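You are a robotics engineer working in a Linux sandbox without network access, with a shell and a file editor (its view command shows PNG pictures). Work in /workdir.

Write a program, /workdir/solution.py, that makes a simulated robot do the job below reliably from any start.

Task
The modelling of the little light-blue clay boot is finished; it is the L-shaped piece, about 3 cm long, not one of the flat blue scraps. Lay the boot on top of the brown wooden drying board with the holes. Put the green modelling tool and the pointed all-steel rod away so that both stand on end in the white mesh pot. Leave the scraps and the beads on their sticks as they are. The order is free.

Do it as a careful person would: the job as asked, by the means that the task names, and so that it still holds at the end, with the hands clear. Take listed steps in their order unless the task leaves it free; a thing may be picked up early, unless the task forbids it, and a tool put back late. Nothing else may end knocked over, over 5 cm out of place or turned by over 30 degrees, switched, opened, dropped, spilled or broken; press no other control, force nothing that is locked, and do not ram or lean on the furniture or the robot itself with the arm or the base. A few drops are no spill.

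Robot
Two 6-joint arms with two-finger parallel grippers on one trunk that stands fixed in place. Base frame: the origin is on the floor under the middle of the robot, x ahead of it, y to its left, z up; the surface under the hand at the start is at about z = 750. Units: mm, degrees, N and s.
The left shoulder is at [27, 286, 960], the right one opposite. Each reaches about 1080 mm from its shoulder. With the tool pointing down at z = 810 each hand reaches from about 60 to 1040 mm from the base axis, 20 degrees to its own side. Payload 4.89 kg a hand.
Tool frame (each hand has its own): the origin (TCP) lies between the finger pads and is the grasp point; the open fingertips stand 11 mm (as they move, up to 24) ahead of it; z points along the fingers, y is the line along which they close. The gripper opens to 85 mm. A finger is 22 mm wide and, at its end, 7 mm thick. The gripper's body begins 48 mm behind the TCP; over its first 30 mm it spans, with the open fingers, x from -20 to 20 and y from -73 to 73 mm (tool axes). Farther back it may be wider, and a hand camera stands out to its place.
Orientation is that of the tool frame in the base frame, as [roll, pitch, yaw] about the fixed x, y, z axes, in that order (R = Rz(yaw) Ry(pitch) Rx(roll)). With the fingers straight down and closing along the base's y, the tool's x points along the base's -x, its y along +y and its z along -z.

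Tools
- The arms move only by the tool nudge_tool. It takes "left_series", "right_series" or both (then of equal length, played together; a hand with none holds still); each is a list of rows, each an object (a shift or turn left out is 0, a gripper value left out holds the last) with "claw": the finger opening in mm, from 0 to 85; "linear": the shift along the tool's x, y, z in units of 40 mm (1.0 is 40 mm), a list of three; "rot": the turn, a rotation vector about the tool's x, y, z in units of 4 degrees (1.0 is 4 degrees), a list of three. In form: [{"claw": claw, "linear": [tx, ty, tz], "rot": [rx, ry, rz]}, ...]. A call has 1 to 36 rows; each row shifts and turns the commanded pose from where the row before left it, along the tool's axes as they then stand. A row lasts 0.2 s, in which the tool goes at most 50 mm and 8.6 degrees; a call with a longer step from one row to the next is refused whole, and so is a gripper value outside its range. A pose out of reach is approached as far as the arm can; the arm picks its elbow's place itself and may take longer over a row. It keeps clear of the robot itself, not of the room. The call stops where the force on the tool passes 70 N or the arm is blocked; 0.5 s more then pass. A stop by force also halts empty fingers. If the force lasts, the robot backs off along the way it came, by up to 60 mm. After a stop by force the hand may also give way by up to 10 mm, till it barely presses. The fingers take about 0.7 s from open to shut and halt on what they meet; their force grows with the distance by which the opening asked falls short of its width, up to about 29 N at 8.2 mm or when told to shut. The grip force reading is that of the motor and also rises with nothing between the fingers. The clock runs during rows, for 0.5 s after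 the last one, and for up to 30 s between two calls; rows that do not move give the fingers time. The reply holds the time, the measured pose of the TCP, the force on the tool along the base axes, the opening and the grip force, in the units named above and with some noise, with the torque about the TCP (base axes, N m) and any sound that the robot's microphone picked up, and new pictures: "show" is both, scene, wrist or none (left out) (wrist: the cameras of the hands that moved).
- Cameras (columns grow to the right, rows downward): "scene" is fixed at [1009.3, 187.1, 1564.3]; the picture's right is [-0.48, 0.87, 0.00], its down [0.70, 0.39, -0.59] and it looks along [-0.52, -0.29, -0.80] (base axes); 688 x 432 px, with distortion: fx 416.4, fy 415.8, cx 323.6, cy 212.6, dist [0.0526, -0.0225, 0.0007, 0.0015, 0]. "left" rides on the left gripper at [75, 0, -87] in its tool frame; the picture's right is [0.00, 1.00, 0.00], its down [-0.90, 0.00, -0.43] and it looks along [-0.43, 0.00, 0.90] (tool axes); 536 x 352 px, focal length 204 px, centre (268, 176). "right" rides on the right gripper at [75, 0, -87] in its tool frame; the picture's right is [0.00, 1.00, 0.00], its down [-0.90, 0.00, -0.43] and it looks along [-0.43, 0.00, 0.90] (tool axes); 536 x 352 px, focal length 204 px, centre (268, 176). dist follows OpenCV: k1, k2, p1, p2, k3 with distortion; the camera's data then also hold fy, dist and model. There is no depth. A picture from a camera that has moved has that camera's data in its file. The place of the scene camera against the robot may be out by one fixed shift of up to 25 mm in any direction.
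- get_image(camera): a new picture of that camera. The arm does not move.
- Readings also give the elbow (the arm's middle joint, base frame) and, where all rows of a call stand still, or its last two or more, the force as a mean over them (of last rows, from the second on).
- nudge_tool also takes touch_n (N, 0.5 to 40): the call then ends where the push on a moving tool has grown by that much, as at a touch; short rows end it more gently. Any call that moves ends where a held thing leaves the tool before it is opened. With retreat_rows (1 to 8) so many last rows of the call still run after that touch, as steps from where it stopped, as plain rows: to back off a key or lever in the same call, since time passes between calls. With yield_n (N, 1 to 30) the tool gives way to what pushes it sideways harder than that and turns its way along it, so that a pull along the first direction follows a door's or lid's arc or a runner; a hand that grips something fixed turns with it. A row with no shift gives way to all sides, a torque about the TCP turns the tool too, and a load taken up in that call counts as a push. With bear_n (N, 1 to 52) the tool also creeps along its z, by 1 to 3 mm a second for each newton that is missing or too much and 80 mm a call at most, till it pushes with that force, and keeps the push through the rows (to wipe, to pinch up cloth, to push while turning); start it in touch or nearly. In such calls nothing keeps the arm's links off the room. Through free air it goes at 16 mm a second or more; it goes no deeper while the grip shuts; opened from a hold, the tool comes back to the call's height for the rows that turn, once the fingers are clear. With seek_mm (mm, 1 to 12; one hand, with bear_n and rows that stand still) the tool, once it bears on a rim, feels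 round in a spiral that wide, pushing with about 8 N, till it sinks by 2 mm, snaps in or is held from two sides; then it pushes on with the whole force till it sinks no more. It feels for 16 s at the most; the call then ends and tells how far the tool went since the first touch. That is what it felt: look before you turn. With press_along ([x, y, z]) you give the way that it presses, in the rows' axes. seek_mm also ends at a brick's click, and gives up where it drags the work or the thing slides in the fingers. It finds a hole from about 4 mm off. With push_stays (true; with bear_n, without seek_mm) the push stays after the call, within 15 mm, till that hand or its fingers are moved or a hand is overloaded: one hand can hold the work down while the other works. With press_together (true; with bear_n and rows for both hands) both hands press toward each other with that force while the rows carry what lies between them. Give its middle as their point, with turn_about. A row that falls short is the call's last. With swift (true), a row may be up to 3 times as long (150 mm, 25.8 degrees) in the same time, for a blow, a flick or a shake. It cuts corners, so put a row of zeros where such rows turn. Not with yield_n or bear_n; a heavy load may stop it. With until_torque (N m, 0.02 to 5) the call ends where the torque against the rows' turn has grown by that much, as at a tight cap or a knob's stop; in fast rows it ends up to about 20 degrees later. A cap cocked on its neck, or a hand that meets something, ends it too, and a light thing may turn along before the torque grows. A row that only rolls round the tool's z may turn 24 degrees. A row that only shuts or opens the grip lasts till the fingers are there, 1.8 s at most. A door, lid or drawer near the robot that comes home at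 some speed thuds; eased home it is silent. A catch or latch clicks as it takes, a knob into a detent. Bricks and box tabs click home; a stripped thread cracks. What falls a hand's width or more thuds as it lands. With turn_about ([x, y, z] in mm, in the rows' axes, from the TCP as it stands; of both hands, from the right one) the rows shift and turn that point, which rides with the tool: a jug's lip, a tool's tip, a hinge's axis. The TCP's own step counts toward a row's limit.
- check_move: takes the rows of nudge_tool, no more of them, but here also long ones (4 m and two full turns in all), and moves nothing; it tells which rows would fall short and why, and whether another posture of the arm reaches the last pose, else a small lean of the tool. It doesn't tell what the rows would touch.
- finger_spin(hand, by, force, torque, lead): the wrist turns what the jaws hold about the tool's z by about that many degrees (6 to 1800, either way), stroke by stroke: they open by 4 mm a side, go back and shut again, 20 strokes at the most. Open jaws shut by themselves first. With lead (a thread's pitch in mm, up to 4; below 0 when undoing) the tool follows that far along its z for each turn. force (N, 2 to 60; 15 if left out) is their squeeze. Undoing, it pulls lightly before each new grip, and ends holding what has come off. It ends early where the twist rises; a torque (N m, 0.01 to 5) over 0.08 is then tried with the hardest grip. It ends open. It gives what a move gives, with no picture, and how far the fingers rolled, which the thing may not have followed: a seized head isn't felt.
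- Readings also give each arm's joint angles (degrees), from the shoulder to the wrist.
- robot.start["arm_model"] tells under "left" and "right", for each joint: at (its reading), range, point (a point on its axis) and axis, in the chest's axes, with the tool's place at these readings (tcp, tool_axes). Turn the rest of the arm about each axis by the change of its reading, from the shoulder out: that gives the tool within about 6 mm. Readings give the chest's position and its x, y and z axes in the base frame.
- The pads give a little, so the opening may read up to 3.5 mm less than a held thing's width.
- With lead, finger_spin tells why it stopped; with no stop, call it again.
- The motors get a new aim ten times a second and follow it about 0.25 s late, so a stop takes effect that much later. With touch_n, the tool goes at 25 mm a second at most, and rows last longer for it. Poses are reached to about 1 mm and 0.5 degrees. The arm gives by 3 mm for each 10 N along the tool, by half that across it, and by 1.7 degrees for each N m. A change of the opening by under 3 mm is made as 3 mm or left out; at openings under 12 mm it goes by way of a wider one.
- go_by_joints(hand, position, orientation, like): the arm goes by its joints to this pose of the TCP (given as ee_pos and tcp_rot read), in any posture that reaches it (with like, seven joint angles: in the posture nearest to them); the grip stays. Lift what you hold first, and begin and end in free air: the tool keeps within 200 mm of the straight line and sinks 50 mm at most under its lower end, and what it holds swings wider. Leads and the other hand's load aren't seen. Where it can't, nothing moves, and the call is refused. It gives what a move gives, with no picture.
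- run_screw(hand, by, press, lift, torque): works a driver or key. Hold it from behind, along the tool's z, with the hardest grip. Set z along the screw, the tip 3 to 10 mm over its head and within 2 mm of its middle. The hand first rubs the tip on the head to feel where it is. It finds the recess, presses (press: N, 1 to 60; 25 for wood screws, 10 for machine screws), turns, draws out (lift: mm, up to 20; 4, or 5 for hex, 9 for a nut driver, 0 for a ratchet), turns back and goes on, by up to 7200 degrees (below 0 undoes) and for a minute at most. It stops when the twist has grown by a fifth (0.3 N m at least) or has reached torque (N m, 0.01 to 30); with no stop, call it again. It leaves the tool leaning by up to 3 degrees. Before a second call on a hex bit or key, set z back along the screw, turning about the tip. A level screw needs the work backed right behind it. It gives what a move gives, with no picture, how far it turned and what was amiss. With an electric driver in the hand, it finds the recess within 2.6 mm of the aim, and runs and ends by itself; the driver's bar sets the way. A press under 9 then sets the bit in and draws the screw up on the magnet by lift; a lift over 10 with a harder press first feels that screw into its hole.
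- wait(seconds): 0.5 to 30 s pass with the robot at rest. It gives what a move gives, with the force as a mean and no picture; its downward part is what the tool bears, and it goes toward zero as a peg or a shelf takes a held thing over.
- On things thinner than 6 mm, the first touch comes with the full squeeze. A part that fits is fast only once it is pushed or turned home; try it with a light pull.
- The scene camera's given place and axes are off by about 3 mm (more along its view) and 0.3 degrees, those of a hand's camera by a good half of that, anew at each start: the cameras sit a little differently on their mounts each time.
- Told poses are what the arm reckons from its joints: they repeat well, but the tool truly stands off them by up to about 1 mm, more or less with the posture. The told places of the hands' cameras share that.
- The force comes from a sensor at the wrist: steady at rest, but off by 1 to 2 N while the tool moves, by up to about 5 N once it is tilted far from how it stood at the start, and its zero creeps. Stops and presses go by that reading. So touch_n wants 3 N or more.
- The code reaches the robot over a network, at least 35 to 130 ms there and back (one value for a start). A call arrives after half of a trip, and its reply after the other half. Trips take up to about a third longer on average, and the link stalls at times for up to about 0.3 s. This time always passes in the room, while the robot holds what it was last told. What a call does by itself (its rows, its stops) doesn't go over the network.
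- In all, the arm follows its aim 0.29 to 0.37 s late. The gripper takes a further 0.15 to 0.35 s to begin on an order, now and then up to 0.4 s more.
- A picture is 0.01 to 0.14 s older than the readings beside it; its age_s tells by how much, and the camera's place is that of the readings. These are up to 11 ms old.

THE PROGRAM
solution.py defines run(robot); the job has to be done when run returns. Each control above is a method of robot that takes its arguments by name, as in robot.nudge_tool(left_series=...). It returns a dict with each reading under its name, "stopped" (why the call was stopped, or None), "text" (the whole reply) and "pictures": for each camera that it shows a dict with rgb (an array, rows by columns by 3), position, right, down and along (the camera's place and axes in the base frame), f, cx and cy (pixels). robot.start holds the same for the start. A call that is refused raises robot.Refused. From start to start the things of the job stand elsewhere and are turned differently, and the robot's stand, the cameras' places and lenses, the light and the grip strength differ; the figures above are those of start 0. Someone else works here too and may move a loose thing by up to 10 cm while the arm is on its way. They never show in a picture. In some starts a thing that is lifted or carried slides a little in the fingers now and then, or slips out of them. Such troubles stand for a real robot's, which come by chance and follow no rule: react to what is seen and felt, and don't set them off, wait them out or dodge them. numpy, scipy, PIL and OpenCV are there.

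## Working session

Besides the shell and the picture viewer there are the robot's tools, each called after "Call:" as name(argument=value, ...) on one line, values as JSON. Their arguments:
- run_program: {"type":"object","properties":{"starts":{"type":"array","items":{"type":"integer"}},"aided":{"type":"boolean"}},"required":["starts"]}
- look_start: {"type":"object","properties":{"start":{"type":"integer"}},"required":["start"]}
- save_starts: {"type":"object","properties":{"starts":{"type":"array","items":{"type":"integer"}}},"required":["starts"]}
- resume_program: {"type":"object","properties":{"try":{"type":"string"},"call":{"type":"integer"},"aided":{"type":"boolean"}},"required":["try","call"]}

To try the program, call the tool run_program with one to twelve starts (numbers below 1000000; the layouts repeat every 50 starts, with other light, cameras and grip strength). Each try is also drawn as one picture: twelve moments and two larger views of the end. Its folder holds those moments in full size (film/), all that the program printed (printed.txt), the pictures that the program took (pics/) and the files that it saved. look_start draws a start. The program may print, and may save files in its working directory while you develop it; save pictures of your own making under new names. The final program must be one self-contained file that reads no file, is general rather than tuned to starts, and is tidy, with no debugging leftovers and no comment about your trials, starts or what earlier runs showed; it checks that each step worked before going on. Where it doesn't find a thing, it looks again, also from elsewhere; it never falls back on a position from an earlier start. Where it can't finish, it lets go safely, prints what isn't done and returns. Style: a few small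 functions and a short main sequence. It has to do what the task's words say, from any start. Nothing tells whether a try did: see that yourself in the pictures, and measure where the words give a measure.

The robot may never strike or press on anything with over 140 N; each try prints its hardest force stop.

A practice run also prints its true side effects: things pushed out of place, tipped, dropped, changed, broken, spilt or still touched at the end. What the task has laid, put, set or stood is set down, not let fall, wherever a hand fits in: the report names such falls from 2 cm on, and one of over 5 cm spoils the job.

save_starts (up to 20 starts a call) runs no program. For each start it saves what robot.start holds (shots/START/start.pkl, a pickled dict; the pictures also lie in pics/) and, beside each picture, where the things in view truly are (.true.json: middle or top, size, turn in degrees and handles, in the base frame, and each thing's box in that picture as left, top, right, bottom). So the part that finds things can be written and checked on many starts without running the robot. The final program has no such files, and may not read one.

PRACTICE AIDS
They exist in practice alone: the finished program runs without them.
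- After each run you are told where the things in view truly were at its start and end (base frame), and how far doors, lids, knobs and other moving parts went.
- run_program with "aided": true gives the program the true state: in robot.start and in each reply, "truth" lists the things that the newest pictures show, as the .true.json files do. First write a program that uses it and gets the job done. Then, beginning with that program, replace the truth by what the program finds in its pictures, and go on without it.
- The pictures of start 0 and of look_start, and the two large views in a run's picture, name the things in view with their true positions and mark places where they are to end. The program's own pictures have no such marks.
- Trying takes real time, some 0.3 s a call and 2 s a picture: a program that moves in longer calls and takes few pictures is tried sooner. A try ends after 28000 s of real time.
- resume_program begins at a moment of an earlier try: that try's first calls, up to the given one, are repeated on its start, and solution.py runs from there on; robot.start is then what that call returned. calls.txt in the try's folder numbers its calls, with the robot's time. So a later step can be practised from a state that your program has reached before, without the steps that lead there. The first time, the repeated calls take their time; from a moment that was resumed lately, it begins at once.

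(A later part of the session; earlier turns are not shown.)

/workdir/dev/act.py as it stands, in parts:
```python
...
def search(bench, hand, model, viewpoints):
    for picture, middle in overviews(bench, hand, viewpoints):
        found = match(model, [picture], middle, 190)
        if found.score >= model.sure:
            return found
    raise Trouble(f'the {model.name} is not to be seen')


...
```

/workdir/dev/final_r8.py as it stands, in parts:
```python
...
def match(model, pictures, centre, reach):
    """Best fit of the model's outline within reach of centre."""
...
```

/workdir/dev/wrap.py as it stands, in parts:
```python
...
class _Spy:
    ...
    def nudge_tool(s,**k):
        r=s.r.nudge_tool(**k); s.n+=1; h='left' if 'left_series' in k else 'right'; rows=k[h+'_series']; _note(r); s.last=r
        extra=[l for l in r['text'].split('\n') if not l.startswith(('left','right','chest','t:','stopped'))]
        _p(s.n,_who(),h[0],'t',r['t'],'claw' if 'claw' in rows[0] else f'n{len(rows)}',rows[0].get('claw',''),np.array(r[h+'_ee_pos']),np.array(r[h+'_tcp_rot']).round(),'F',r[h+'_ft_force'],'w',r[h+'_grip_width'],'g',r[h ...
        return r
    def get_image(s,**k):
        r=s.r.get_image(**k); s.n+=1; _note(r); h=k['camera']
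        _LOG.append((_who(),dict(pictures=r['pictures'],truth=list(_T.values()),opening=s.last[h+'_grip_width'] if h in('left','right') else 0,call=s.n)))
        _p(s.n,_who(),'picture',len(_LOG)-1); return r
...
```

View /workdir/dev/m.png

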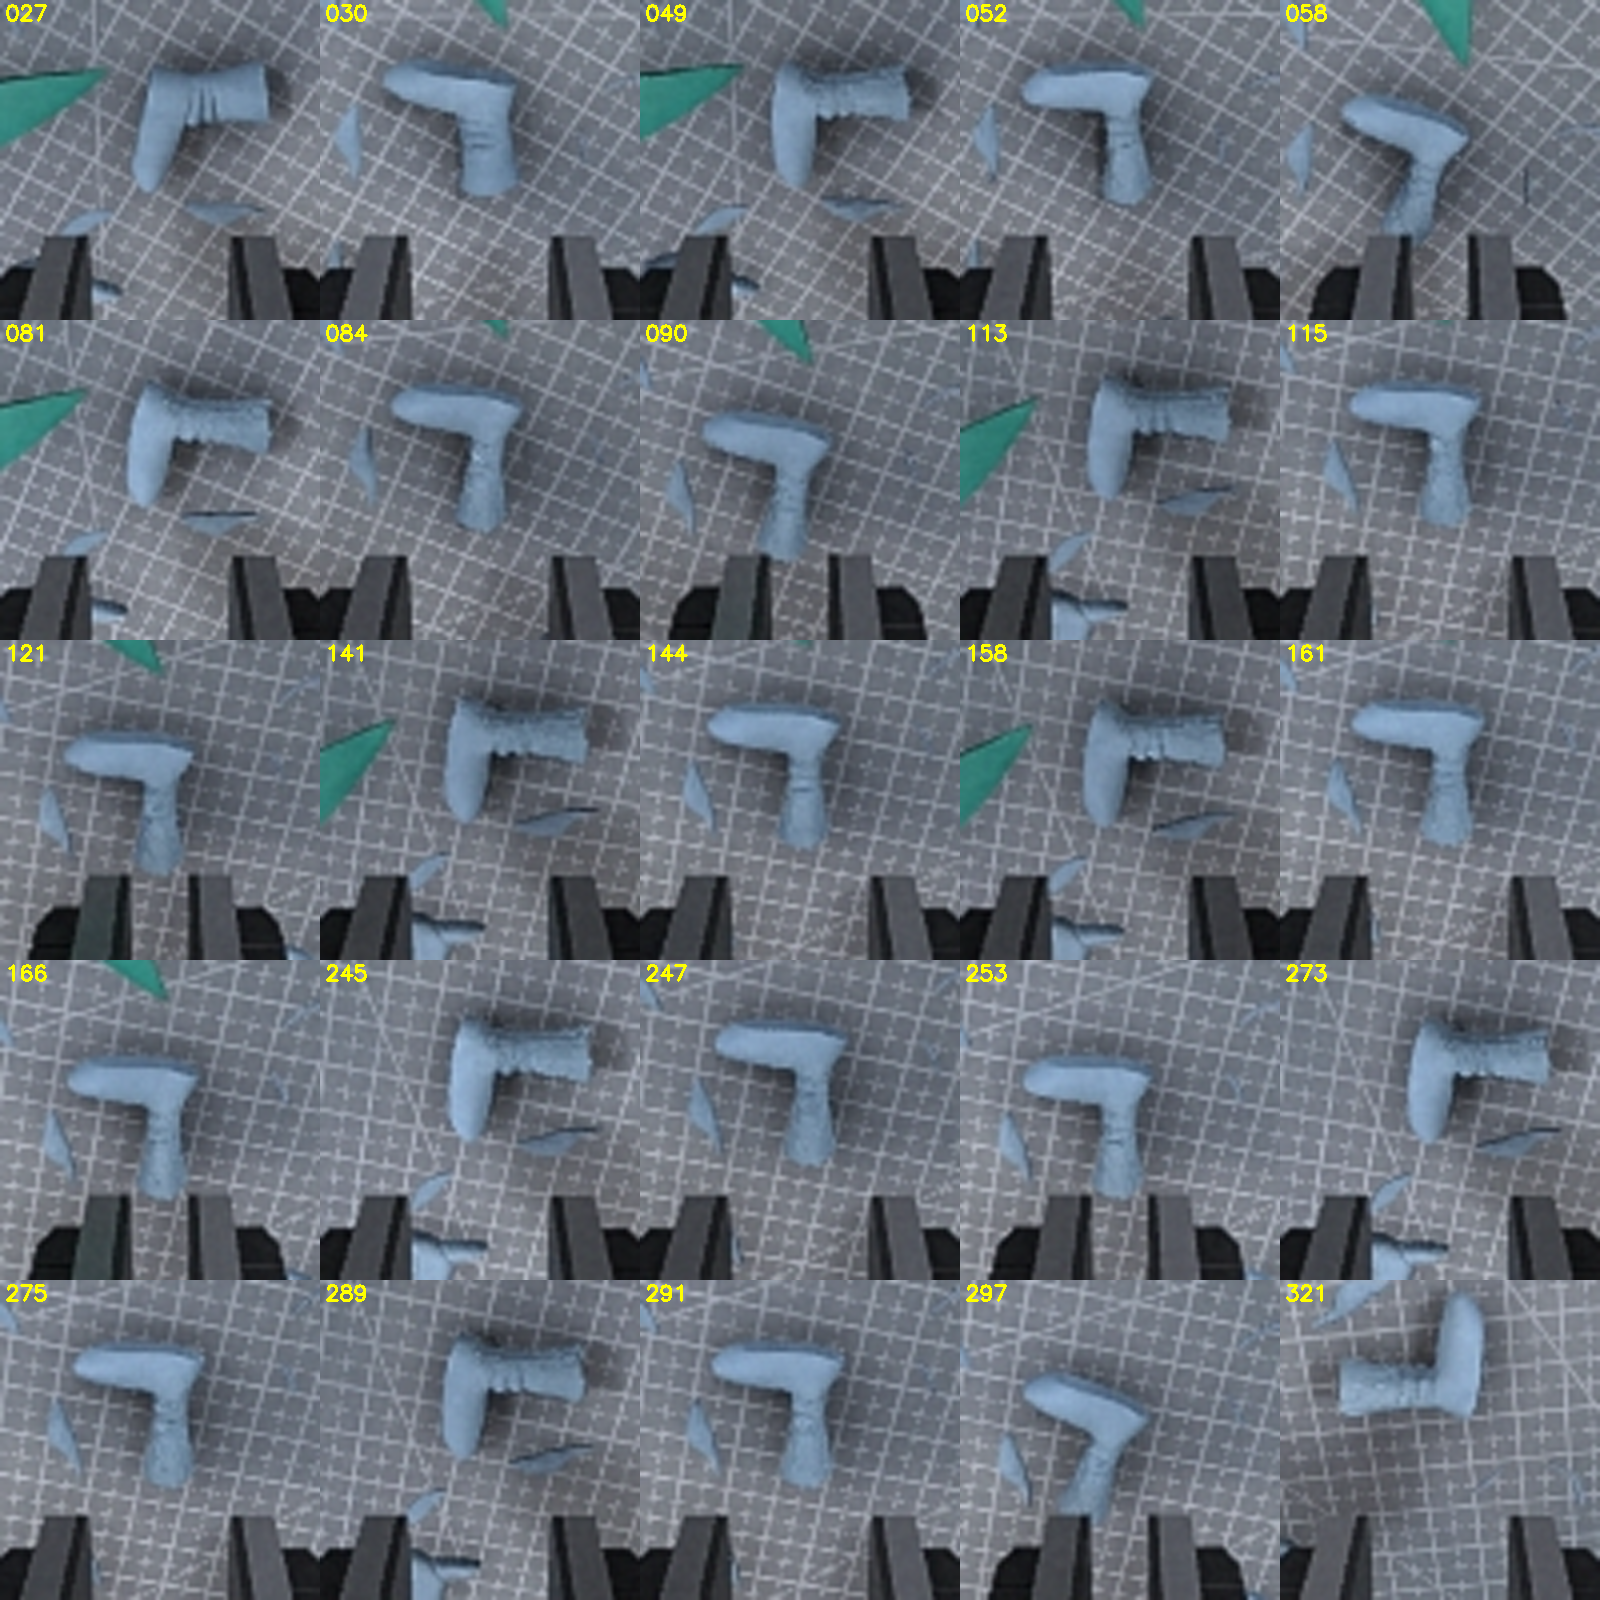

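```bash
cd /workdir && cp solution.py dev/final_r9.py && cat dev/build.py dev/wrap.py dev/summ.py dev/exp2.py && sed -n 1,30p runs/025_start46833/calls.txt >/dev/null; python dev/build.py log
```

```text
import sys
s=open('/workdir/dev/see.py').read()+open('/workdir/dev/act.py').read()
if 'log' in sys.argv: s+=open('/workdir/dev/wrap.py').read()
compile(s,'solution.py','exec'); open('/workdir/solution.py','w').write(s); print(len(s.splitlines()),'lines')


# ================================================================ logging wrapper (development only)
import pickle, sys, time, traceback
_F=open('trace.txt','w'); _LOG=[]; _T={}; _EV=[]
np.set_printoptions(precision=1,suppress=True,linewidth=200)
_KEY={'boot':'creased clay boot','board':'wooden drying board','green tool':'green modelling tool','steel rod':'steel detail rod','pot':'pot'}
def _p(*a): print(*a,file=_F,flush=True)
def _who():
    return '/'.join(f.name for f in traceback.extract_stack()[:-2] if f.name in _NAMES)
_NAMES={'survey','search','confirm','prepare_pinch','pick_boot','check_boot_held','find_board','lay_boot','boot_is_laid','pick_tool','look_into_pot','stand_in_pot','tool_is_stowed','put_back','shaft_grasp','park','tool_grasp'}|set(globals().get('_MORE',()))
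_c=lambda t:np.array(t.get('centre',t.get('top')))
def _note(rep):
    for t in rep.get('truth',[]):
        if t['name'] in _KEY.values():
            o=_T.get(t['name'])
            if o is None or np.abs(_c(o)-_c(t)).max()>2: _p('     truth',t['name'],_c(t),t.get('yaw'),t.get('tilt'))
        _T[t['name']]=t
class _Spy:
    def __init__(s,r): s.r=r; s.start=r.start; s.Refused=r.Refused; s.n=0; _note(r.start)
    def nudge_tool(s,**k):
        r=s.r.nudge_tool(**k); s.n+=1; h='left' if 'left_series' in k else 'right'; rows=k[h+'_series']; _note(r); s.last=r
        extra=[l for l in r['text'].split('\n') if not l.startswith(('left','right','chest','t:','stopped'))]
        _p(s.n,_who(),h[0],'t',r['t'],'claw' if 'claw' in rows[0] else f'n{len(rows)}',rows[0].get('claw',''),np.array(r[h+'_ee_pos']),np.array(r[h+'_tcp_rot']).round(),'F',r[h+'_ft_force'],'w',r[h+'_grip_width'],'g',r[h+'_gripper_force'],('STOP '+r['stopped'][:110]) if r['stopped'] else '',('EXTRA',extra) if extra else '')
        return r
    def get_image(s,**k):
        r=s.r.get_image(**k); s.n+=1; _note(r); h=k['camera']
        _LOG.append((_who(),dict(pictures=r['pictures'],truth=list(_T.values()),opening=s.last[h+'_grip_width'] if h in('left','right') else 0,call=s.n)))
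        _p(s.n,_who(),'picture',len(_LOG)-1); return r
    def __getattr__(s,n): return getattr(s.r,n)
_match,_match_pot,_run,_init=match,match_pot,run,Trouble.__init__
def _err(name,f):
    t=_T.get(_KEY.get(name)); return '' if t is None else f'err {(f.place-_c(t))[:2]} true_yaw {t.get("yaw")} z {_c(t)[2]}'
def match(model,*a,**k):
    f=_match(model,*a,**k); _p('   MATCH',_who().split('/')[-1],model.name,f'{f.score:.2f}',f.place[:2],f.yaw,_err(model.name,f)); return f
def match_pot(*a,**k):
    f=_match_pot(*a,**k)
    if f.score>0.2 or 'survey' not in _who(): _p('   MATCH',_who().split('/')[-1],'pot',f'{f.score:.2f}',f.place[:2],_err('pot',f))
    return f
def _tinit(s,*a): _init(s,*a); _p('  TROUBLE',a); print('trouble:',*a)
Trouble.__init__=_tinit
def run(robot):
    try: _run(_Spy(robot))
    finally: pickle.dump(_LOG,open('log.pkl','wb')); _F.close()
import sys,glob,re
for d in sorted(glob.glob(f'/workdir/runs/{sys.argv[1]}*')):
    L=open(d+'/trace.txt').read().split('\n'); print('==',d.split('/')[-1])
    pin=[re.search(r' w (\S+)',l).group(1) if True else '|' for l in L if 'pick_boot l' in l and ('claw 9.6' in l or 'claw 8.5' in l)]
    print('  pinch',' '.join(pin))
    m=[]
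    import numpy as np
    vec=lambda l:np.array([float(x) for x in re.search(r'\[(.*?)\]',l).group(1).split()])
    try:
        b=vec([l for l in L if 'truth creased' in l][0]); l=[l for l in L if 'pick_boot l' in l and 'claw' in l][0]; p=vec(l); u=np.array([.848,.530]); e=(p-b)[:2]
        print('  grasp along %.1f lat %.1f z %.1f'%(e@u,e@[-u[1],u[0]],p[2]))
    except IndexError: pass
    for l in L:
        if 'MATCH' in l:
            w=l.split(); sc=re.search(r' (-?\d\.\d\d) ',l).group(1); name=l[l.index(w[2],l.index(w[1])+len(w[1])):l.index(sc)].split()[-1]
            short={'survey':'sv','find_board':'fb','search':'s','confirm':'c','check_boot_held':'held','boot_is_laid':'laid','look_into_pot':'lp','tool_is_stowed':'in','shaft_grasp':'sg'}.get(w[1],w[1])
            e=re.search(r'err \[\s*(\S+)\s+(\S+?)\s*\]',l); far=e and abs(float(e.group(1)))+abs(float(e.group(2)))>16 and short not in('in','held')
            m.append(f'{short}:{name[:5]} {sc[1:] if sc[0]=="0" else sc}'+('!' if far else ''))
        if 'TROUBLE' in l: m.append('\n   **'+l.strip()[8:]+'\n  ')
        if 'EXTRA' in l: m.append(l[l.index('EXTRA'):][:100])
    print('  ',', '.join(m))
    last={}
    for l in L:
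        if l.startswith('     truth'): last[l.split('[')[0].split()[-1]]=' '.join(l[l.index('['):].replace('None','').split())
    if last: print('   end',last)

def _exp(robot):
    out=open('exp.txt','w'); rng=np.random.default_rng(int(robot.start['left_ee_pos'][0]*10))
    bench=Bench(robot); survey(bench); hand=bench.call_on(bench.left)
    take=Hand.take; rec=[]
    def spy(self,o):
        e=self.place-_c(_T['creased clay boot']); az=self.azimuth-180; w=take(self,o)
        rec.append(f'w {w} al {e@heading(az):.1f} lat {e@heading(az+90):.1f} z {self.place[2]:.0f} az {self.azimuth:.0f}'); return w
    Hand.take=spy
    for i in range(12):
        rec.clear()
        try:
            hang=pick_boot(bench,hand); az=np.clip(hand.azimuth+rng.uniform(-90,90),30,330)
            spot=bench.mat+(-25+rng.uniform(-12,12),80+rng.uniform(-12,12),0)
            bench.travel(hand,at(spot,MAT_TOP+hang+12),az,height=LOW); check_boot_held(hand); p=len(_LOG)-1
            hand.move(at(spot,MAT_TOP+hang+0.3),step=3,touch_n=3); hand.let_go(AJAR)
            if i in (3,8):
                g=hand.place-7*heading(hand.azimuth); hand.move(g+14*UP)
                for k in range(5):
                    pinch=prepare_pinch(hand); hand.move(g,step=4,touch_n=3)
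                    w=hand.grip(pinch)
                    if w<LOOSE: break
                    hand.grip(AJAR); hand.move(g+14*UP)
                hand.move(g+22*UP,step=8); hand.move(g+22*UP-30*heading(hand.azimuth)); hand.move(g,step=3,touch_n=3) if _c(_T['creased clay boot'])[2]>768 else 0; hand.grip(AJAR)
            hand.move(at(hand.place,LOW+15),step=10)
            print(i,' | '.join(rec),'ok pic',p,'z',_c(_T['creased clay boot'])[2],file=out,flush=True)
        except Trouble as t:
            print(i,' | '.join(rec),'TROUBLE',t,'pic',len(_LOG)-1,file=out,flush=True); put_back(bench)
_run=_exp
705 lines
```

Call:
run_program(starts=[46833], aided=true)

```text
start 46833: the program ran to its end; ended at 161 s after 92 calls; force stops 0; side effects: none; picture: runs/026_start46833/film.png
truly, at the start (base frame, mm): creased clay boot middle [653.0, -28.0, 758.0]; wooden drying board middle [768.0, 106.0, 765.0], turned -108.0 degrees; green modelling tool middle [583.0, -78.0, 756.0], turned 37.0 degrees; pot top [448.0, 47.0, 754.0], turned -94.0 degrees; steel detail rod middle [644.0, -120.0, 756.0], turned 36.0 degrees; blue clay tub lid middle [745.0, 285.0, 792.0], turned -98.0 degrees; beige clay bead middle [786.0, 138.0, 837.0], turned -108.0 degrees; black clay ball middle [638.0, 275.0, 765.0]; blue clay tub middle [745.0, 285.0, 772.0], turned -98.0 degrees; lamp head middle [752.0, -140.0, 1115.0], turned to 15.0 degrees (shut 0.0, open 30.0); pink clay ball middle [630.0, 345.0, 768.0]; white clay tub lid middle [750.0, 390.0, 792.0], turned -90.0 degrees; tablet next key middle [657.0, -318.0, 852.0], slid to -0.0 (shut 0.0, open 1.0); pink clay bead middle [770.0, 92.0, 837.0], turned -108.0 degrees; blue clay ball middle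 [565.0, 285.0, 769.0]; tablet back key middle [645.0, -306.0, 827.0], slid to -0.0 (shut 0.0, open 1.0)
truly, at the end (base frame, mm): creased clay boot middle [725.0, 58.0, 783.0]; wooden drying board middle [768.0, 106.0, 765.0], turned -108.0 degrees; green modelling tool middle [447.0, 37.0, 820.0], turned 15.0 degrees; pot top [446.0, 46.0, 754.0], turned -93.0 degrees; steel detail rod middle [439.0, 41.0, 814.0], turned 61.0 degrees; large display base middle [600.0, -460.0, 802.0], turned -90.0 degrees; turntable plate middle [600.0, -460.0, 791.0], turned to -0.0 degrees (shut 0.0, open 360.0); clear rolling paddle middle [565.0, 495.0, 767.0], turned -94.0 degrees; pink paint pan middle [550.0, -585.0, 756.0], turned -90.0 degrees; bead bowl middle [540.0, -340.0, 767.0], turned -90.0 degrees; modelling turntable middle [600.0, -460.0, 766.0], turned -90.0 degrees; clear clay roller middle [595.0, 413.0, 762.0], turned -89.0 degrees; tablet next key middle [657.0, -318.0, 852.0], slid to -0.0 (shut 0.0, open 1.0); striped work cloth middle [365.0, 682.0, 752.0], its own corners [[250.0, 778.0, 751.0], [264.0, 575.0, 751.0], [473.0, 592.0, 751.0], [456.0, 794.0, 753.0]], 94% lying open; blue paint pan middle [550.0, -650.0, 756.0], turned -90.0 degrees; tablet back key middle [645.0, -306.0, 827.0], slid to -0.0 (shut 0.0, open 1.0)
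truly, parts that move: lamp head turns from 0 (shut) to 30 (open) degrees: 15 at the start, 15 to 15 on the way, 15 at the end; tablet next key slides from 0 (shut) to 1 (open) mm: -0 at the start, -0 to -0 on the way, -0 at the end; tablet back key slides from 0 (shut) to 1 (open) mm: -0 at the start, -0 to -0 on the way, -0 at the end; tablet power key slides from 0 (shut) to 1 (open) mm: -0 at the start, -0 to -0 on the way, -0 at the end; tablet holder turns from 0 (shut) to -45 (open) degrees: 0.1 at the start, 0.1 to 0.1 on the way, 0.1 at the end; tablet case stand turns from 0 (shut) to -40 (open) degrees: 0 at the start, 0 to 0 on the way, 0 at the end; turntable plate turns from 0 (shut) to 360 (open) degrees: -0 at the start, -0 to -0 on the way, -0 at the end
```

```bash
cd /workdir && grep -n "pick_boot" runs/026_start46833/trace.txt | cut -c1-200; python - <<'E'
import glob,re
# duration of every boot pinch in logged runs
for f in sorted(glob.glob('runs/0[12]*/trace.txt')):
    if int(f[5:8])<19: continue
    L=[l for l in open(f) if re.match(r'\d+ ',l) and ' t ' in l]
    out=[]
    for a,b in zip(L,L[1:]):
        if 'claw 9.6' in b:
            t=lambda l:float(re.search(r' t (\S+)',l).group(1)); w=lambda l:re.search(r' w (\S+) g (\S+)',l).groups()
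            out.append(f'{w(a)[0]}>{w(b)[0]}/g{w(b)[1]}/{t(b)-t(a):.1f}s')
    print(f[5:-10],' '.join(out))
E
```

```text
21:12 lay_boot/pick_boot/search l t 17.9 n5  [596.1 -77.8 950.4] [-180.    5. -180.] F [-0.3, 0.3, 0.0] w 85.2 g 0.1  
22:13 lay_boot/pick_boot/search l t 18.8 claw 85 [596.1 -77.6 950.4] [-180.    5. -180.] F [-0.3, 0.2, -0.1] w 85.2 g 0.1  
23:14 lay_boot/pick_boot/search picture 3
25:15 lay_boot/pick_boot/prepare_pinch l t 26.1 claw 8.5 [596.1 -77.6 950.4] [-180.    5. -180.] F [-0.3, 0.3, 0.1] w 8.4 g 0.1  
26:16 lay_boot/pick_boot/prepare_pinch l t 27.2 claw 22 [596.1 -77.6 950.4] [-180.    5. -180.] F [-0.3, 0.2, -0.2] w 21.7 g 0.1  
27:17 lay_boot/pick_boot/prepare_pinch l t 28.8 claw 8.5 [596.1 -77.6 950.4] [-180.    5. -180.] F [-0.3, 0.1, -0.3] w 9.3 g 0.0  
28:18 lay_boot/pick_boot/prepare_pinch l t 30.2 claw 22 [596.1 -77.6 950.4] [-180.    5. -180.] F [-0.3, 0.4, -0.1] w 22.3 g 0.1  
29:19 lay_boot/pick_boot/shaft_grasp l t 33.0 n10  [641.1 -42.2 950.3] [180.  -0. 120.] F [-0.2, 0.1, 0.1] w 22.3 g 0.0  
30:20 lay_boot/pick_boot/shaft_grasp l t 34.6 n4  [641.  -42.6 815.6] [180.  -0. 120.] F [0.0, -0.1, 0.0] w 22.3 g 0.0  
31:21 lay_boot/pick_boot/shaft_grasp l t 35.5 n1  [660.8 -41.5 814.2] [-180.    0.  120.] F [-0.3, 0.0, 0.1] w 22.3 g 0.2  
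32:22 lay_boot/pick_boot/shaft_grasp picture 4
34:23 lay_boot/pick_boot/shaft_grasp l t 40.5 n14  [669.2 -14.7 816. ] [ 180.    0. -150.] F [-0.3, -0.2, 0.1] w 22.3 g 0.0  
35:24 lay_boot/pick_boot/shaft_grasp picture 5
37:25 lay_boot/pick_boot l t 42.8 n1  [661.8 -17.5 792.9] [ 180.    0. -148.] F [-0.1, 0.3, -0.1] w 22.3 g 0.0  
38:26 lay_boot/pick_boot l t 44.4 n4  [662.  -16.1 778.1] [-180.    0. -148.] F [-0.2, -0.1, 0.5] w 22.3 g 0.1  
39:27 lay_boot/pick_boot l t 45.8 claw 9.6 [662.  -16.2 778.2] [-180.    0. -148.] F [0.0, 0.0, 0.3] w 8.7 g 0.5  
41:28 lay_boot/pick_boot l t 47.5 n5  [661.4 -16.8 815.5] [-180.    0. -148.] F [0.3, 0.0, -0.6] w 8.7 g 0.1  
42:29 lay_boot/pick_boot/check_boot_held picture 6
019_start11 22.4>8.8/g0.0/1.4s 22.4>8.8/g0.0/1.4s 22.4>10.3/g0.0/1.4s 22.4>8.8/g0.5/1.3s 22.4>9.2/g0.2/1.4s 22.4>8.8/g0.1/1.4s 22.4>9.2/g0.1/1.4s 22.4>9.2/g0.4/1.3s 22.4>8.8/g0.4/1.4s 22.4>9.2/g0.4/1.4s 22.4>8.8/g0.3/1.6s 22.4>10.3/g0.0/1.3s 22.4>10.3/g0.0/1.3s 22.4>9.2/g0.1/1.3s 22.4>9.2/g0.1/1.2s 22.4>8.8/g0.1/1.3s 22.4>10.3/g0.0/1.4s 22.4>8.8/g0.1/1.2s
019_start15 22.3>10.3/g0.1/1.1s 22.3>9.1/g0.3/1.3s 22.1>10.1/g0.0/1.3s 22.3>8.9/g0.1/1.3s 22.3>9.1/g0.2/1.3s 22.3>9.1/g0.3/1.3s 22.3>10.3/g0.1/1.3s 22.3>9.1/g0.2/1.3s 22.3>8.9/g0.4/1.3s 22.3>9.1/g0.2/1.3s 22.3>8.9/g0.5/1.3s 22.3>8.9/g0.0/1.3s 22.3>8.9/g0.2/1.4s 22.1>10.3/g0.1/1.3s 22.3>9.1/g0.1/1.3s 22.3>8.9/g0.2/1.3s 22.3>9.1/g0.1/1.3s 22.3>9.1/g0.3/1.3s
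019_start29 22.1>9.9/g0.1/1.2s 22.4>9.1/g0.1/1.4s 22.4>8.8/g0.1/1.2s 22.4>8.8/g0.6/1.3s 22.4>8.8/g0.4/1.3s 22.4>8.3/g0.0/1.2s 22.4>8.8/g0.2/1.1s 22.4>9.1/g0.2/1.2s 22.4>8.8/g0.0/1.3s 22.4>9.1/g0.4/1.3s 22.4>8.8/g0.2/1.3s 22.1>9.9/g0.1/1.3s 22.4>8.8/g0.0/1.3s 22.4>9.1/g0.6/1.3s 22.4>9.1/g0.1/1.7s 22.4>8.8/g0.5/1.3s
019_start6 22.3>8.7/g0.3/1.2s 22.3>8.7/g0.2/1.3s 22.3>8.7/g0.3/1.5s 22.3>9.9/g0.1/1.3s 22.3>9.3/g0.4/1.3s 22.0>9.9/g0.2/1.3s 22.3>8.7/g0.1/1.3s 22.0>9.9/g0.0/1.3s 22.3>8.7/g0.2/1.3s 22.3>8.7/g0.3/1.2s 22.3>9.3/g0.4/1.3s 22.3>9.3/g0.3/1.2s 22.3>8.7/g0.9/1.3s 22.3>8.7/g0.0/1.3s 22.3>8.7/g0.2/1.3s 22.3>8.7/g0.6/1.2s 22.3>9.3/g0.7/1.2s
020_start12 22.4>9.1/g0.1/1.3s
020_start26 22.4>9.2/g0.2/1.4s 22.4>9.2/g0.1/1.4s
020_start29 22.4>10.4/g0.1/1.3s 22.4>8.8/g0.1/1.2s 22.4>8.8/g0.1/1.1s 22.4>10.4/g0.0/1.3s 22.4>8.8/g0.1/1.3s 22.4>9.1/g0.1/1.3s 22.4>8.8/g0.6/1.3s
020_start5 22.3>8.8/g0.3/1.3s
020_start8 22.3>8.9/g0.2/5.8s
020_start9 22.4>9.2/g0.4/1.3s
021_start12 22.4>8.8/g0.3/1.2s
021_start5 22.3>9.2/g0.4/1.3s
021_start8 22.3>8.9/g0.2/1.4s
022_start14 22.6>9.2/g0.1/1.4s
022_start16 22.4>9.2/g0.4/1.3s
022_start18 22.3>8.7/g0.3/1.4s
022_start19 22.4>9.2/g0.3/1.2s
022_start20 22.4>8.8/g0.2/1.2s
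022_start21 22.4>8.8/g0.4/1.3s
022_start22 22.4>10.4/g0.1/1.3s 22.4>10.4/g0.1/1.3s 22.4>10.4/g0.0/1.3s 22.4>10.4/g0.1/1.3s 22.0>10.4/g0.0/1.4s 22.4>10.4/g0.1/1.4s 22.4>9.2/g0.1/1.3s
022_start23 22.4>9.2/g0.1/1.3s
022_start24 22.5>9.3/g0.4/5.7s
022_start25 22.4>8.8/g0.4/1.3s
022_start27 22.0>10.0/g0.2/1.4s 22.4>9.2/g0.1/1.4s
022_start28 22.4>8.8/g0.6/1.1s
026_start46833 22.3>8.7/g0.5/1.4s
```

```bash
cd /workdir && cat > solution.py <<'E'
def run(robot):
    print(robot.start['text'])
    robot.get_image(camera='left')
    r=robot.wait(seconds=1); print(r['text'])
    r=robot.nudge_tool(left_series=[{'claw':22}]); print(r['text'])
    r=robot.nudge_tool(left_series=[{'linear':[0,0,-0.5]}]*2)
    robot.get_image(camera='left')
E
```

```text
(no output)
```

Call:
resume_program(try="025_start46833", call=27, aided=true)

```text
start 46833: the program ran to its end; ended at 51 s after 5 calls; force stops 0; side effects: none; picture: runs/027_start46833/film.png
truly, at the start (base frame, mm): creased clay boot middle [653.0, -28.0, 758.0]; wooden drying board middle [768.0, 106.0, 765.0], turned -108.0 degrees; green modelling tool middle [583.0, -78.0, 756.0], turned 37.0 degrees; pot top [448.0, 47.0, 754.0], turned -94.0 degrees; steel detail rod middle [644.0, -120.0, 756.0], turned 36.0 degrees; blue clay tub lid middle [745.0, 285.0, 792.0], turned -98.0 degrees; beige clay bead middle [786.0, 138.0, 837.0], turned -108.0 degrees; black clay ball middle [638.0, 275.0, 765.0]; blue clay tub middle [745.0, 285.0, 772.0], turned -98.0 degrees; lamp head middle [752.0, -140.0, 1115.0], turned to 15.0 degrees (shut 0.0, open 30.0); pink clay ball middle [630.0, 345.0, 768.0]; white clay tub lid middle [750.0, 390.0, 792.0], turned -90.0 degrees; tablet next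 key middle [657.0, -318.0, 852.0], slid to -0.0 (shut 0.0, open 1.0); pink clay bead middle [770.0, 92.0, 837.0], turned -108.0 degrees; blue clay ball middle [565.0, 285.0, 769.0]; tablet back key middle [645.0, -306.0, 827.0], slid to -0.0 (shut 0.0, open 1.0)
truly, at the end (base frame, mm): creased clay boot middle [653.0, -28.0, 759.0]; wooden drying board middle [768.0, 106.0, 765.0], turned -108.0 degrees; green modelling tool middle [583.0, -78.0, 756.0], turned 37.0 degrees; pot top [448.0, 47.0, 754.0], turned -94.0 degrees; steel detail rod middle [644.0, -120.0, 756.0], turned 36.0 degrees; clay trimming middle [674.0, -42.0, 754.0], turned -90.0 degrees; grey craft mat middle [665.0, -49.0, 751.0], turned -90.0 degrees; clay trimming middle [651.0, -59.0, 753.0], turned -90.0 degrees; oval clay offcut middle [698.0, 14.0, 755.0]; big clay offcut middle [652.0, -77.0, 755.0]; pointed clay offcut middle [585.0, 21.0, 755.0]; pink clay bead middle [770.0, 92.0, 837.0], turned -108.0 degrees; pink bead stick middle [771.0, 92.0, 796.0], turned -108.0 degrees; clay trimming middle [549.0, 80.0, 754.0], turned -90.0 degrees; beige clay bead middle [786.0, 138.0, 837.0], turned -108.0 degrees; beige bead stick middle [787.0, 139.0, 796.0], turned -108.0 degrees
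truly, parts that move: lamp head turns from 0 (shut) to 30 (open) degrees: 15 at the start, 15 to 15 on the way, 15 at the end; tablet next key slides from 0 (shut) to 1 (open) mm: -0 at the start, -0 to -0 on the way, -0 at the end; tablet back key slides from 0 (shut) to 1 (open) mm: -0 at the start, -0 to -0 on the way, -0 at the end; tablet power key slides from 0 (shut) to 1 (open) mm: -0 at the start, -0 to -0 on the way, -0 at the end; tablet holder turns from 0 (shut) to -45 (open) degrees: 0.1 at the start, 0.1 to 0.1 on the way, 0.1 at the end; tablet case stand turns from 0 (shut) to -40 (open) degrees: 0 at the start, 0 to 0 on the way, 0 at the end; turntable plate turns from 0 (shut) to 360 (open) degrees: -0 at the start, -0 to -0 on the way, -0 at the end
t: 47.0
left_ee_pos: [661.7, -17.4, 778.3]
left_tcp_rot: [-180.0, 0.1, -146.0]
left_ft_force: [-0.5, 0.4, 0.0]
left_mean force: [-0.42, 0.31, 0.04]
left_moment: [-0.07, -0.07, 0.0]
left_grip_width: 10.5
left_gripper_force: 0.0
left_joint angles: [25.6, 47.3, 0.0, 78.2, 125.7, 90.1, 59.6]
left_elbow: [339.0, 277.9, 1248.0]
right_ee_pos: [400.6, -480.2, 1050.4]
right_tcp_rot: [179.9, -0.1, 179.9]
right_ft_force: [-0.8, -0.8, 0.3]
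right_mean force: [-0.7, -0.87, 0.14]
right_moment: [0.12, -0.11, 0.02]
right_grip_width: 85.2
right_gripper_force: 0.0
right_joint angles: [-32.8, -23.3, 0.0, 121.8, 98.3, 90.0, -32.8]
right_elbow: [-78.0, -323.1, 1350.1]
left joints allow a turn about the tool's z of: [230.0, -110.0]
chest position: [0.1, 0.1, 959.8]
chest axes: [[1.0, 0.0, 0.0], [0.0, 1.0, 0.0], [0.0, 0.0, 1.0]]
t: 48.8
left_ee_pos: [661.7, -17.4, 778.3]
left_tcp_rot: [-180.0, 0.1, -146.0]
left_ft_force: [-0.4, 0.3, 0.1]
left_mean force: [-0.46, 0.3, -0.01]
left_moment: [-0.05, -0.05, 0.0]
left_grip_width: 10.5
left_gripper_force: 0.0
left_joint angles: [25.6, 47.3, 0.0, 78.2, 125.7, 90.1, 59.6]
left_elbow: [339.0, 277.9, 1248.0]
right_ee_pos: [400.6, -480.2, 1050.4]
right_tcp_rot: [179.9, -0.1, 179.9]
right_ft_force: [-0.6, -0.8, 0.3]
right_mean force: [-0.67, -0.87, 0.13]
right_moment: [0.11, -0.08, 0.01]
right_grip_width: 85.2
right_gripper_force: 0.0
right_joint angles: [-32.8, -23.3, 0.0, 121.8, 98.3, 90.0, -32.8]
right_elbow: [-78.0, -323.1, 1350.1]
chest position: [0.1, 0.1, 959.8]
chest axes: [[1.0, 0.0, 0.0], [0.0, 1.0, 0.0], [0.0, 0.0, 1.0]]
t: 50.0
left_ee_pos: [661.7, -17.4, 778.3]
left_tcp_rot: [-180.0, 0.1, -146.0]
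left_ft_force: [-0.3, 0.4, 0.2]
left_mean force: [-0.47, 0.32, -0.01]
left_moment: [-0.06, -0.04, 0.0]
left_grip_width: 22.3
left_gripper_force: 0.1
left_joint angles: [25.6, 47.3, 0.0, 78.2, 125.7, 90.1, 59.6]
left_elbow: [339.0, 277.9, 1248.0]
right_ee_pos: [400.6, -480.2, 1050.4]
right_tcp_rot: [179.9, -0.1, 179.9]
right_ft_force: [-0.7, -0.6, 0.2]
right_mean force: [-0.73, -0.86, 0.16]
right_moment: [0.08, -0.09, 0.01]
right_grip_width: 85.2
right_gripper_force: 0.0
right_joint angles: [-32.8, -23.3, 0.0, 121.8, 98.3, 90.0, -32.8]
right_elbow: [-78.0, -323.1, 1350.1]
left joints allow a turn about the tool's z of: [230.0, -110.0]
chest position: [0.1, 0.1, 959.8]
chest axes: [[1.0, 0.0, 0.0], [0.0, 1.0, 0.0], [0.0, 0.0, 1.0]]
```

```bash
cd /workdir && cat > solution.py <<'E'
def run(robot):
    s=robot.start; print(s['t'],s['left_grip_width'],s['left_ee_pos'])
    r=robot.nudge_tool(left_series=[{'claw':9.6,'linear':[0,0,0.001]}]); print(r['t'],r['left_grip_width'],r['left_gripper_force'],r['left_ft_force'])
    for i in range(14):
        r=robot.get_image(camera='left'); print(r.get('t'),r.get('left_grip_width'),r.get('left_gripper_force'),r.get('left_ft_force'))
E
cat > /tmp/v.py <<'E'
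import glob,cv2,numpy as np,sys
fs=sorted(glob.glob(f'/workdir/runs/{sys.argv[1]}*/pics/*_left.png'))
tiles=[]
for f in fs:
    im=cv2.imread(f); t=cv2.resize(im[150:250,218:318],None,fx=3,fy=3,interpolation=cv2.INTER_CUBIC); cv2.putText(t,f[-12:-9],(5,20),0,0.7,(0,255,255),2); tiles.append(t)
while len(tiles)%5: tiles.append(np.zeros_like(tiles[0]))
cv2.imwrite('/workdir/dev/m.png',np.vstack([np.hstack(tiles[i:i+5]) for i in range(0,len(tiles),5)]))
E
python /tmp/v.py 027
```

```text
(no output)
```

View /workdir/dev/m.png

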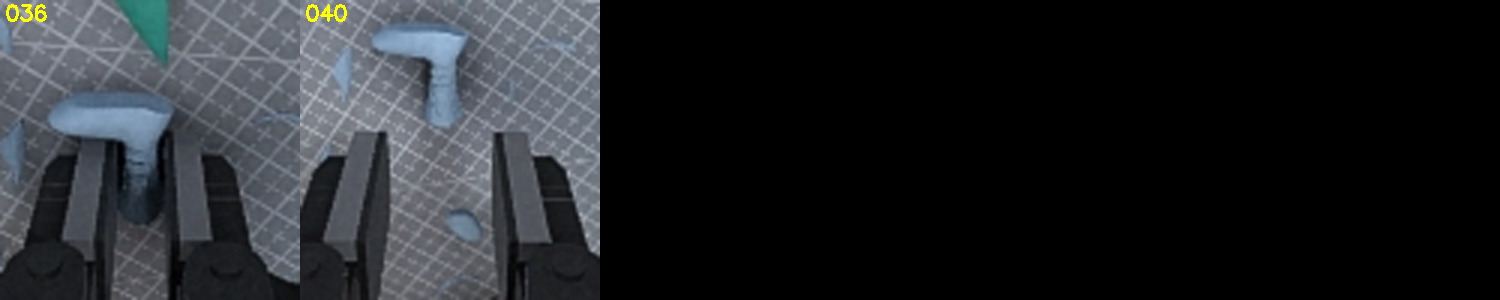

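Call:
resume_program(try="025_start46833", call=26)

```text
start 46833: the program ran to its end; ended at 49 s after 15 calls; force stops 0; side effects: none; picture: runs/028_start46833/film.png
truly, at the start (base frame, mm): creased clay boot middle [653.0, -28.0, 758.0]; wooden drying board middle [768.0, 106.0, 765.0], turned -108.0 degrees; green modelling tool middle [583.0, -78.0, 756.0], turned 37.0 degrees; pot top [448.0, 47.0, 754.0], turned -94.0 degrees; steel detail rod middle [644.0, -120.0, 756.0], turned 36.0 degrees; blue clay tub lid middle [745.0, 285.0, 792.0], turned -98.0 degrees; beige clay bead middle [786.0, 138.0, 837.0], turned -108.0 degrees; black clay ball middle [638.0, 275.0, 765.0]; blue clay tub middle [745.0, 285.0, 772.0], turned -98.0 degrees; lamp head middle [752.0, -140.0, 1115.0], turned to 15.0 degrees (shut 0.0, open 30.0); pink clay ball middle [630.0, 345.0, 768.0]; white clay tub lid middle [750.0, 390.0, 792.0], turned -90.0 degrees; tablet next key middle [657.0, -318.0, 852.0], slid to -0.0 (shut 0.0, open 1.0); pink clay bead middle [770.0, 92.0, 837.0], turned -108.0 degrees; blue clay ball middle [565.0, 285.0, 769.0]; tablet back key middle [645.0, -306.0, 827.0], slid to -0.0 (shut 0.0, open 1.0)
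truly, at the end (base frame, mm): creased clay boot middle [653.0, -28.0, 759.0]; wooden drying board middle [768.0, 106.0, 765.0], turned -108.0 degrees; green modelling tool middle [583.0, -78.0, 756.0], turned 37.0 degrees; pot top [448.0, 47.0, 754.0], turned -94.0 degrees; steel detail rod middle [644.0, -120.0, 756.0], turned 36.0 degrees; clay trimming middle [674.0, -42.0, 754.0], turned -90.0 degrees; clay trimming middle [636.0, 2.0, 753.0], turned -90.0 degrees; grey craft mat middle [665.0, -49.0, 751.0], turned -90.0 degrees; clay trimming middle [702.0, -32.0, 754.0], turned -90.0 degrees; clay trimming middle [651.0, -59.0, 753.0], turned -90.0 degrees; oval clay offcut middle [698.0, 14.0, 755.0]; big clay offcut middle [652.0, -77.0, 755.0]; clay trimming middle [722.0, 28.0, 753.0], turned -90.0 degrees; pointed clay offcut middle [585.0, 21.0, 755.0]; clay trimming middle [549.0, 80.0, 754.0], turned -90.0 degrees; pink bead stick middle [771.0, 92.0, 796.0], turned -108.0 degrees
truly, parts that move: lamp head turns from 0 (shut) to 30 (open) degrees: 15 at the start, 15 to 15 on the way, 15 at the end; tablet next key slides from 0 (shut) to 1 (open) mm: -0 at the start, -0 to -0 on the way, -0 at the end; tablet back key slides from 0 (shut) to 1 (open) mm: -0 at the start, -0 to -0 on the way, -0 at the end; tablet power key slides from 0 (shut) to 1 (open) mm: -0 at the start, -0 to -0 on the way, -0 at the end; tablet holder turns from 0 (shut) to -45 (open) degrees: 0.1 at the start, 0.1 to 0.1 on the way, 0.1 at the end; tablet case stand turns from 0 (shut) to -40 (open) degrees: 0 at the start, 0 to 0 on the way, 0 at the end; turntable plate turns from 0 (shut) to 360 (open) degrees: -0 at the start, -0 to -0 on the way, -0 at the end
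44.8 22.3 [661.7, -17.4, 778.2]
47.0 10.5 0.1 [-0.5, 0.4, 0.0]
None None None None
None None None None
None None None None
None None None None
None None None None
None None None None
None None None None
None None None None
None None None None
None None None None
None None None None
None None None None
None None None None
None None None None
```

```bash
cd /workdir && cat > solution.py <<'E'
def run(robot):
    s=robot.start; print(s['t'],s['left_grip_width'],s['left_ee_pos'])
    r=robot.nudge_tool(left_series=[{'claw':9.6,'linear':[0.02,0,0]}]); print(r['t'],r['left_grip_width'],r['left_gripper_force'],r['left_ft_force'])
    for i in range(14):
        r=robot.get_image(camera='left')
    print(r['text'], list(r))
    r=robot.wait(seconds=0.5); print(r['t'],r['left_grip_width'])
E
```

```text
(no output)
```

Call:
resume_program(try="025_start46833", call=26)

```text
start 46833: the program ran to its end; ended at 50 s after 16 calls; force stops 0; side effects: none; picture: runs/029_start46833/film.png
truly, at the start (base frame, mm): creased clay boot middle [653.0, -28.0, 758.0]; wooden drying board middle [768.0, 106.0, 765.0], turned -108.0 degrees; green modelling tool middle [583.0, -78.0, 756.0], turned 37.0 degrees; pot top [448.0, 47.0, 754.0], turned -94.0 degrees; steel detail rod middle [644.0, -120.0, 756.0], turned 36.0 degrees; blue clay tub lid middle [745.0, 285.0, 792.0], turned -98.0 degrees; beige clay bead middle [786.0, 138.0, 837.0], turned -108.0 degrees; black clay ball middle [638.0, 275.0, 765.0]; blue clay tub middle [745.0, 285.0, 772.0], turned -98.0 degrees; lamp head middle [752.0, -140.0, 1115.0], turned to 15.0 degrees (shut 0.0, open 30.0); pink clay ball middle [630.0, 345.0, 768.0]; white clay tub lid middle [750.0, 390.0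, 792.0], turned -90.0 degrees; tablet next key middle [657.0, -318.0, 852.0], slid to -0.0 (shut 0.0, open 1.0); pink clay bead middle [770.0, 92.0, 837.0], turned -108.0 degrees; blue clay ball middle [565.0, 285.0, 769.0]; tablet back key middle [645.0, -306.0, 827.0], slid to -0.0 (shut 0.0, open 1.0)
truly, at the end (base frame, mm): creased clay boot middle [652.0, -29.0, 759.0]; wooden drying board middle [768.0, 106.0, 765.0], turned -108.0 degrees; green modelling tool middle [583.0, -78.0, 756.0], turned 37.0 degrees; pot top [448.0, 47.0, 754.0], turned -94.0 degrees; steel detail rod middle [644.0, -120.0, 756.0], turned 36.0 degrees; clay trimming middle [674.0, -42.0, 754.0], turned -90.0 degrees; grey craft mat middle [665.0, -49.0, 751.0], turned -90.0 degrees; clay trimming middle [636.0, 2.0, 753.0], turned -90.0 degrees; clay trimming middle [651.0, -59.0, 753.0], turned -90.0 degrees; clay trimming middle [702.0, -32.0, 754.0], turned -90.0 degrees; oval clay offcut middle [698.0, 14.0, 755.0]; big clay offcut middle [652.0, -77.0, 755.0]; clay trimming middle [722.0, 28.0, 753.0], turned -90.0 degrees; pointed clay offcut middle [585.0, 21.0, 755.0]; clay trimming middle [549.0, 80.0, 754.0], turned -90.0 degrees; pink bead stick middle [771.0, 92.0, 796.0], turned -108.0 degrees
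truly, parts that move: lamp head turns from 0 (shut) to 30 (open) degrees: 15 at the start, 15 to 15 on the way, 15 at the end; tablet next key slides from 0 (shut) to 1 (open) mm: -0 at the start, -0 to -0 on the way, -0 at the end; tablet back key slides from 0 (shut) to 1 (open) mm: -0 at the start, -0 to -0 on the way, -0 at the end
44.8 22.3 [661.7, -17.4, 778.2]
47.0 10.5 0.0 [-0.4, 0.2, 0.2]
taken ['stopped', 'text', 'taken', 'pictures']
50.0 10.5
```

```bash
cd /workdir && python /tmp/v.py 029
```

```text
(no output)
```

View /workdir/dev/m.png

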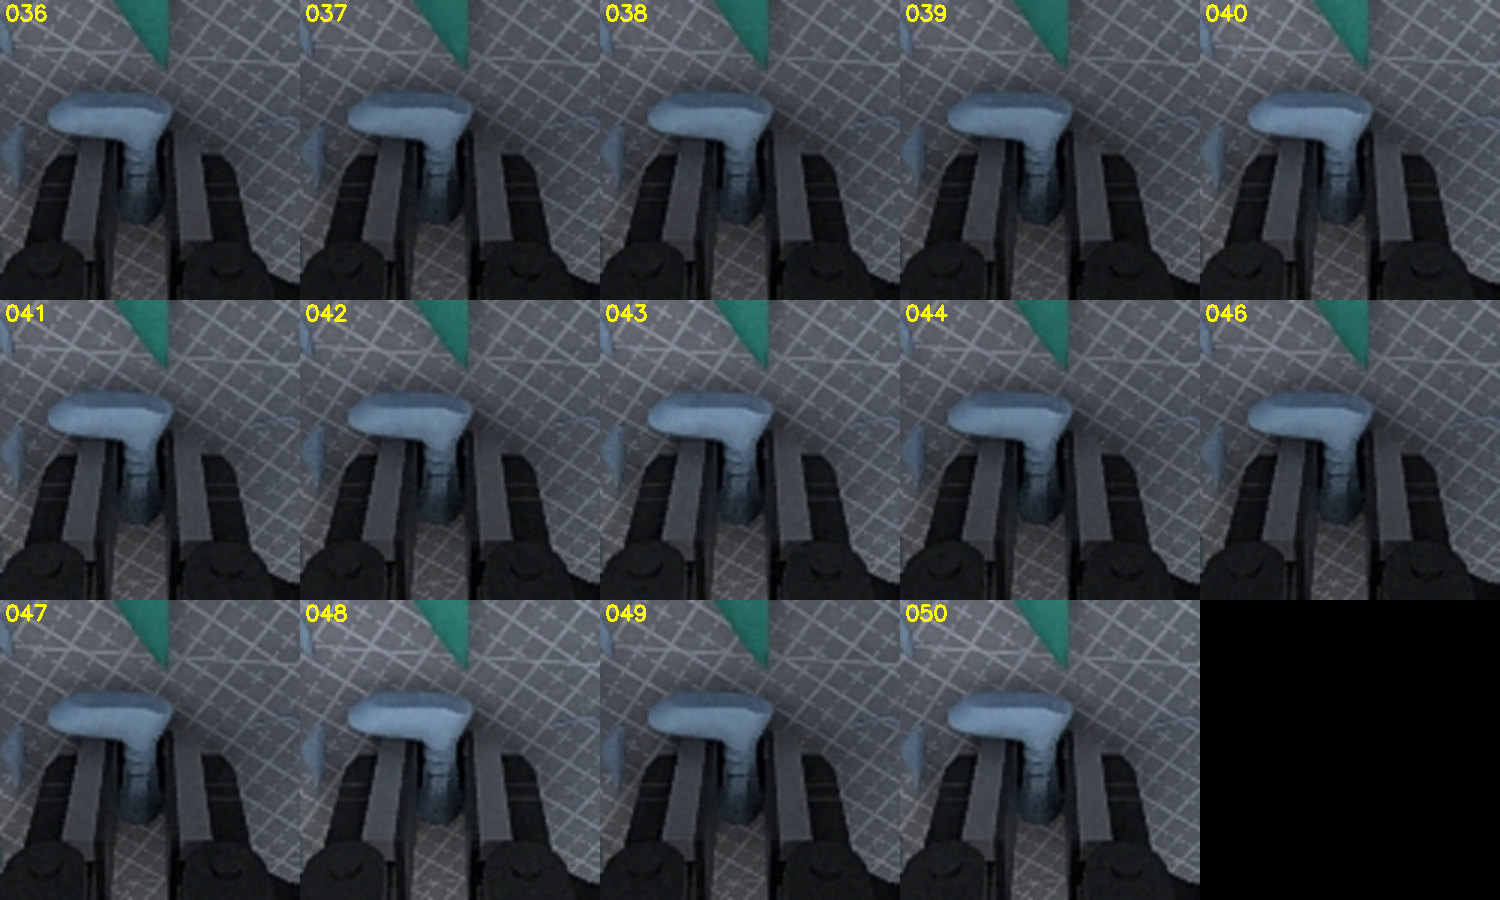

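```bash
cd /workdir && python - <<'E'
import glob,re,collections
C=collections.Counter()
for f in sorted(glob.glob('runs/0[012]*/trace.txt')):
    L=[l for l in open(f) if re.match(r'\d+ ',l)]
    for a,b in zip(L,L[1:]):
        if ' t ' not in a or ' t ' not in b: continue
        m=re.search(r'claw (\S+)',b)
        if m and 5<float(m.group(1))<12:
            t=lambda l:float(re.search(r' t (\S+)',l).group(1)); w=lambda l:re.search(r' w (\S+) g (\S+)',l).groups()
            d=t(b)-t(a)
            if d>3.5: continue
            C[(m.group(1),round(d*5)/5)]+=1
            if d>1.75: print(f[5:-10],b.split()[1][-14:],w(a),m.group(1),w(b),round(d,1))
print(sorted(C.items()))
E
cat > solution.py <<'E'
def run(robot):
    s=robot.start; print(s['t'],s['left_grip_width'],s['left_ee_pos'])
    r=robot.nudge_tool(left_series=[{'linear':[0,0,-0.5]}]*2); t=r['t']
    out=[]
    for ask in [9.6,22]*14:
        r=robot.nudge_tool(left_series=[{'claw':ask}]); out.append(f"{r['left_grip_width']}({r['t']-t:.1f})"); t=r['t']
    print(' '.join(out))
E
```

```text
015_start29 /prepare_pinch ('22.4', '0.0') 8.5 ('8.8', '0.2') 1.9
[(('8.5', 1.0), 2), (('8.5', 1.2), 185), (('8.5', 1.4), 291), (('8.5', 1.6), 56), (('8.5', 1.8), 1), (('8.5', 2.0), 1), (('9.6', 1.0), 2), (('9.6', 1.2), 69), (('9.6', 1.4), 54), (('9.6', 1.6), 3), (('9.6', 1.8), 1)]
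```

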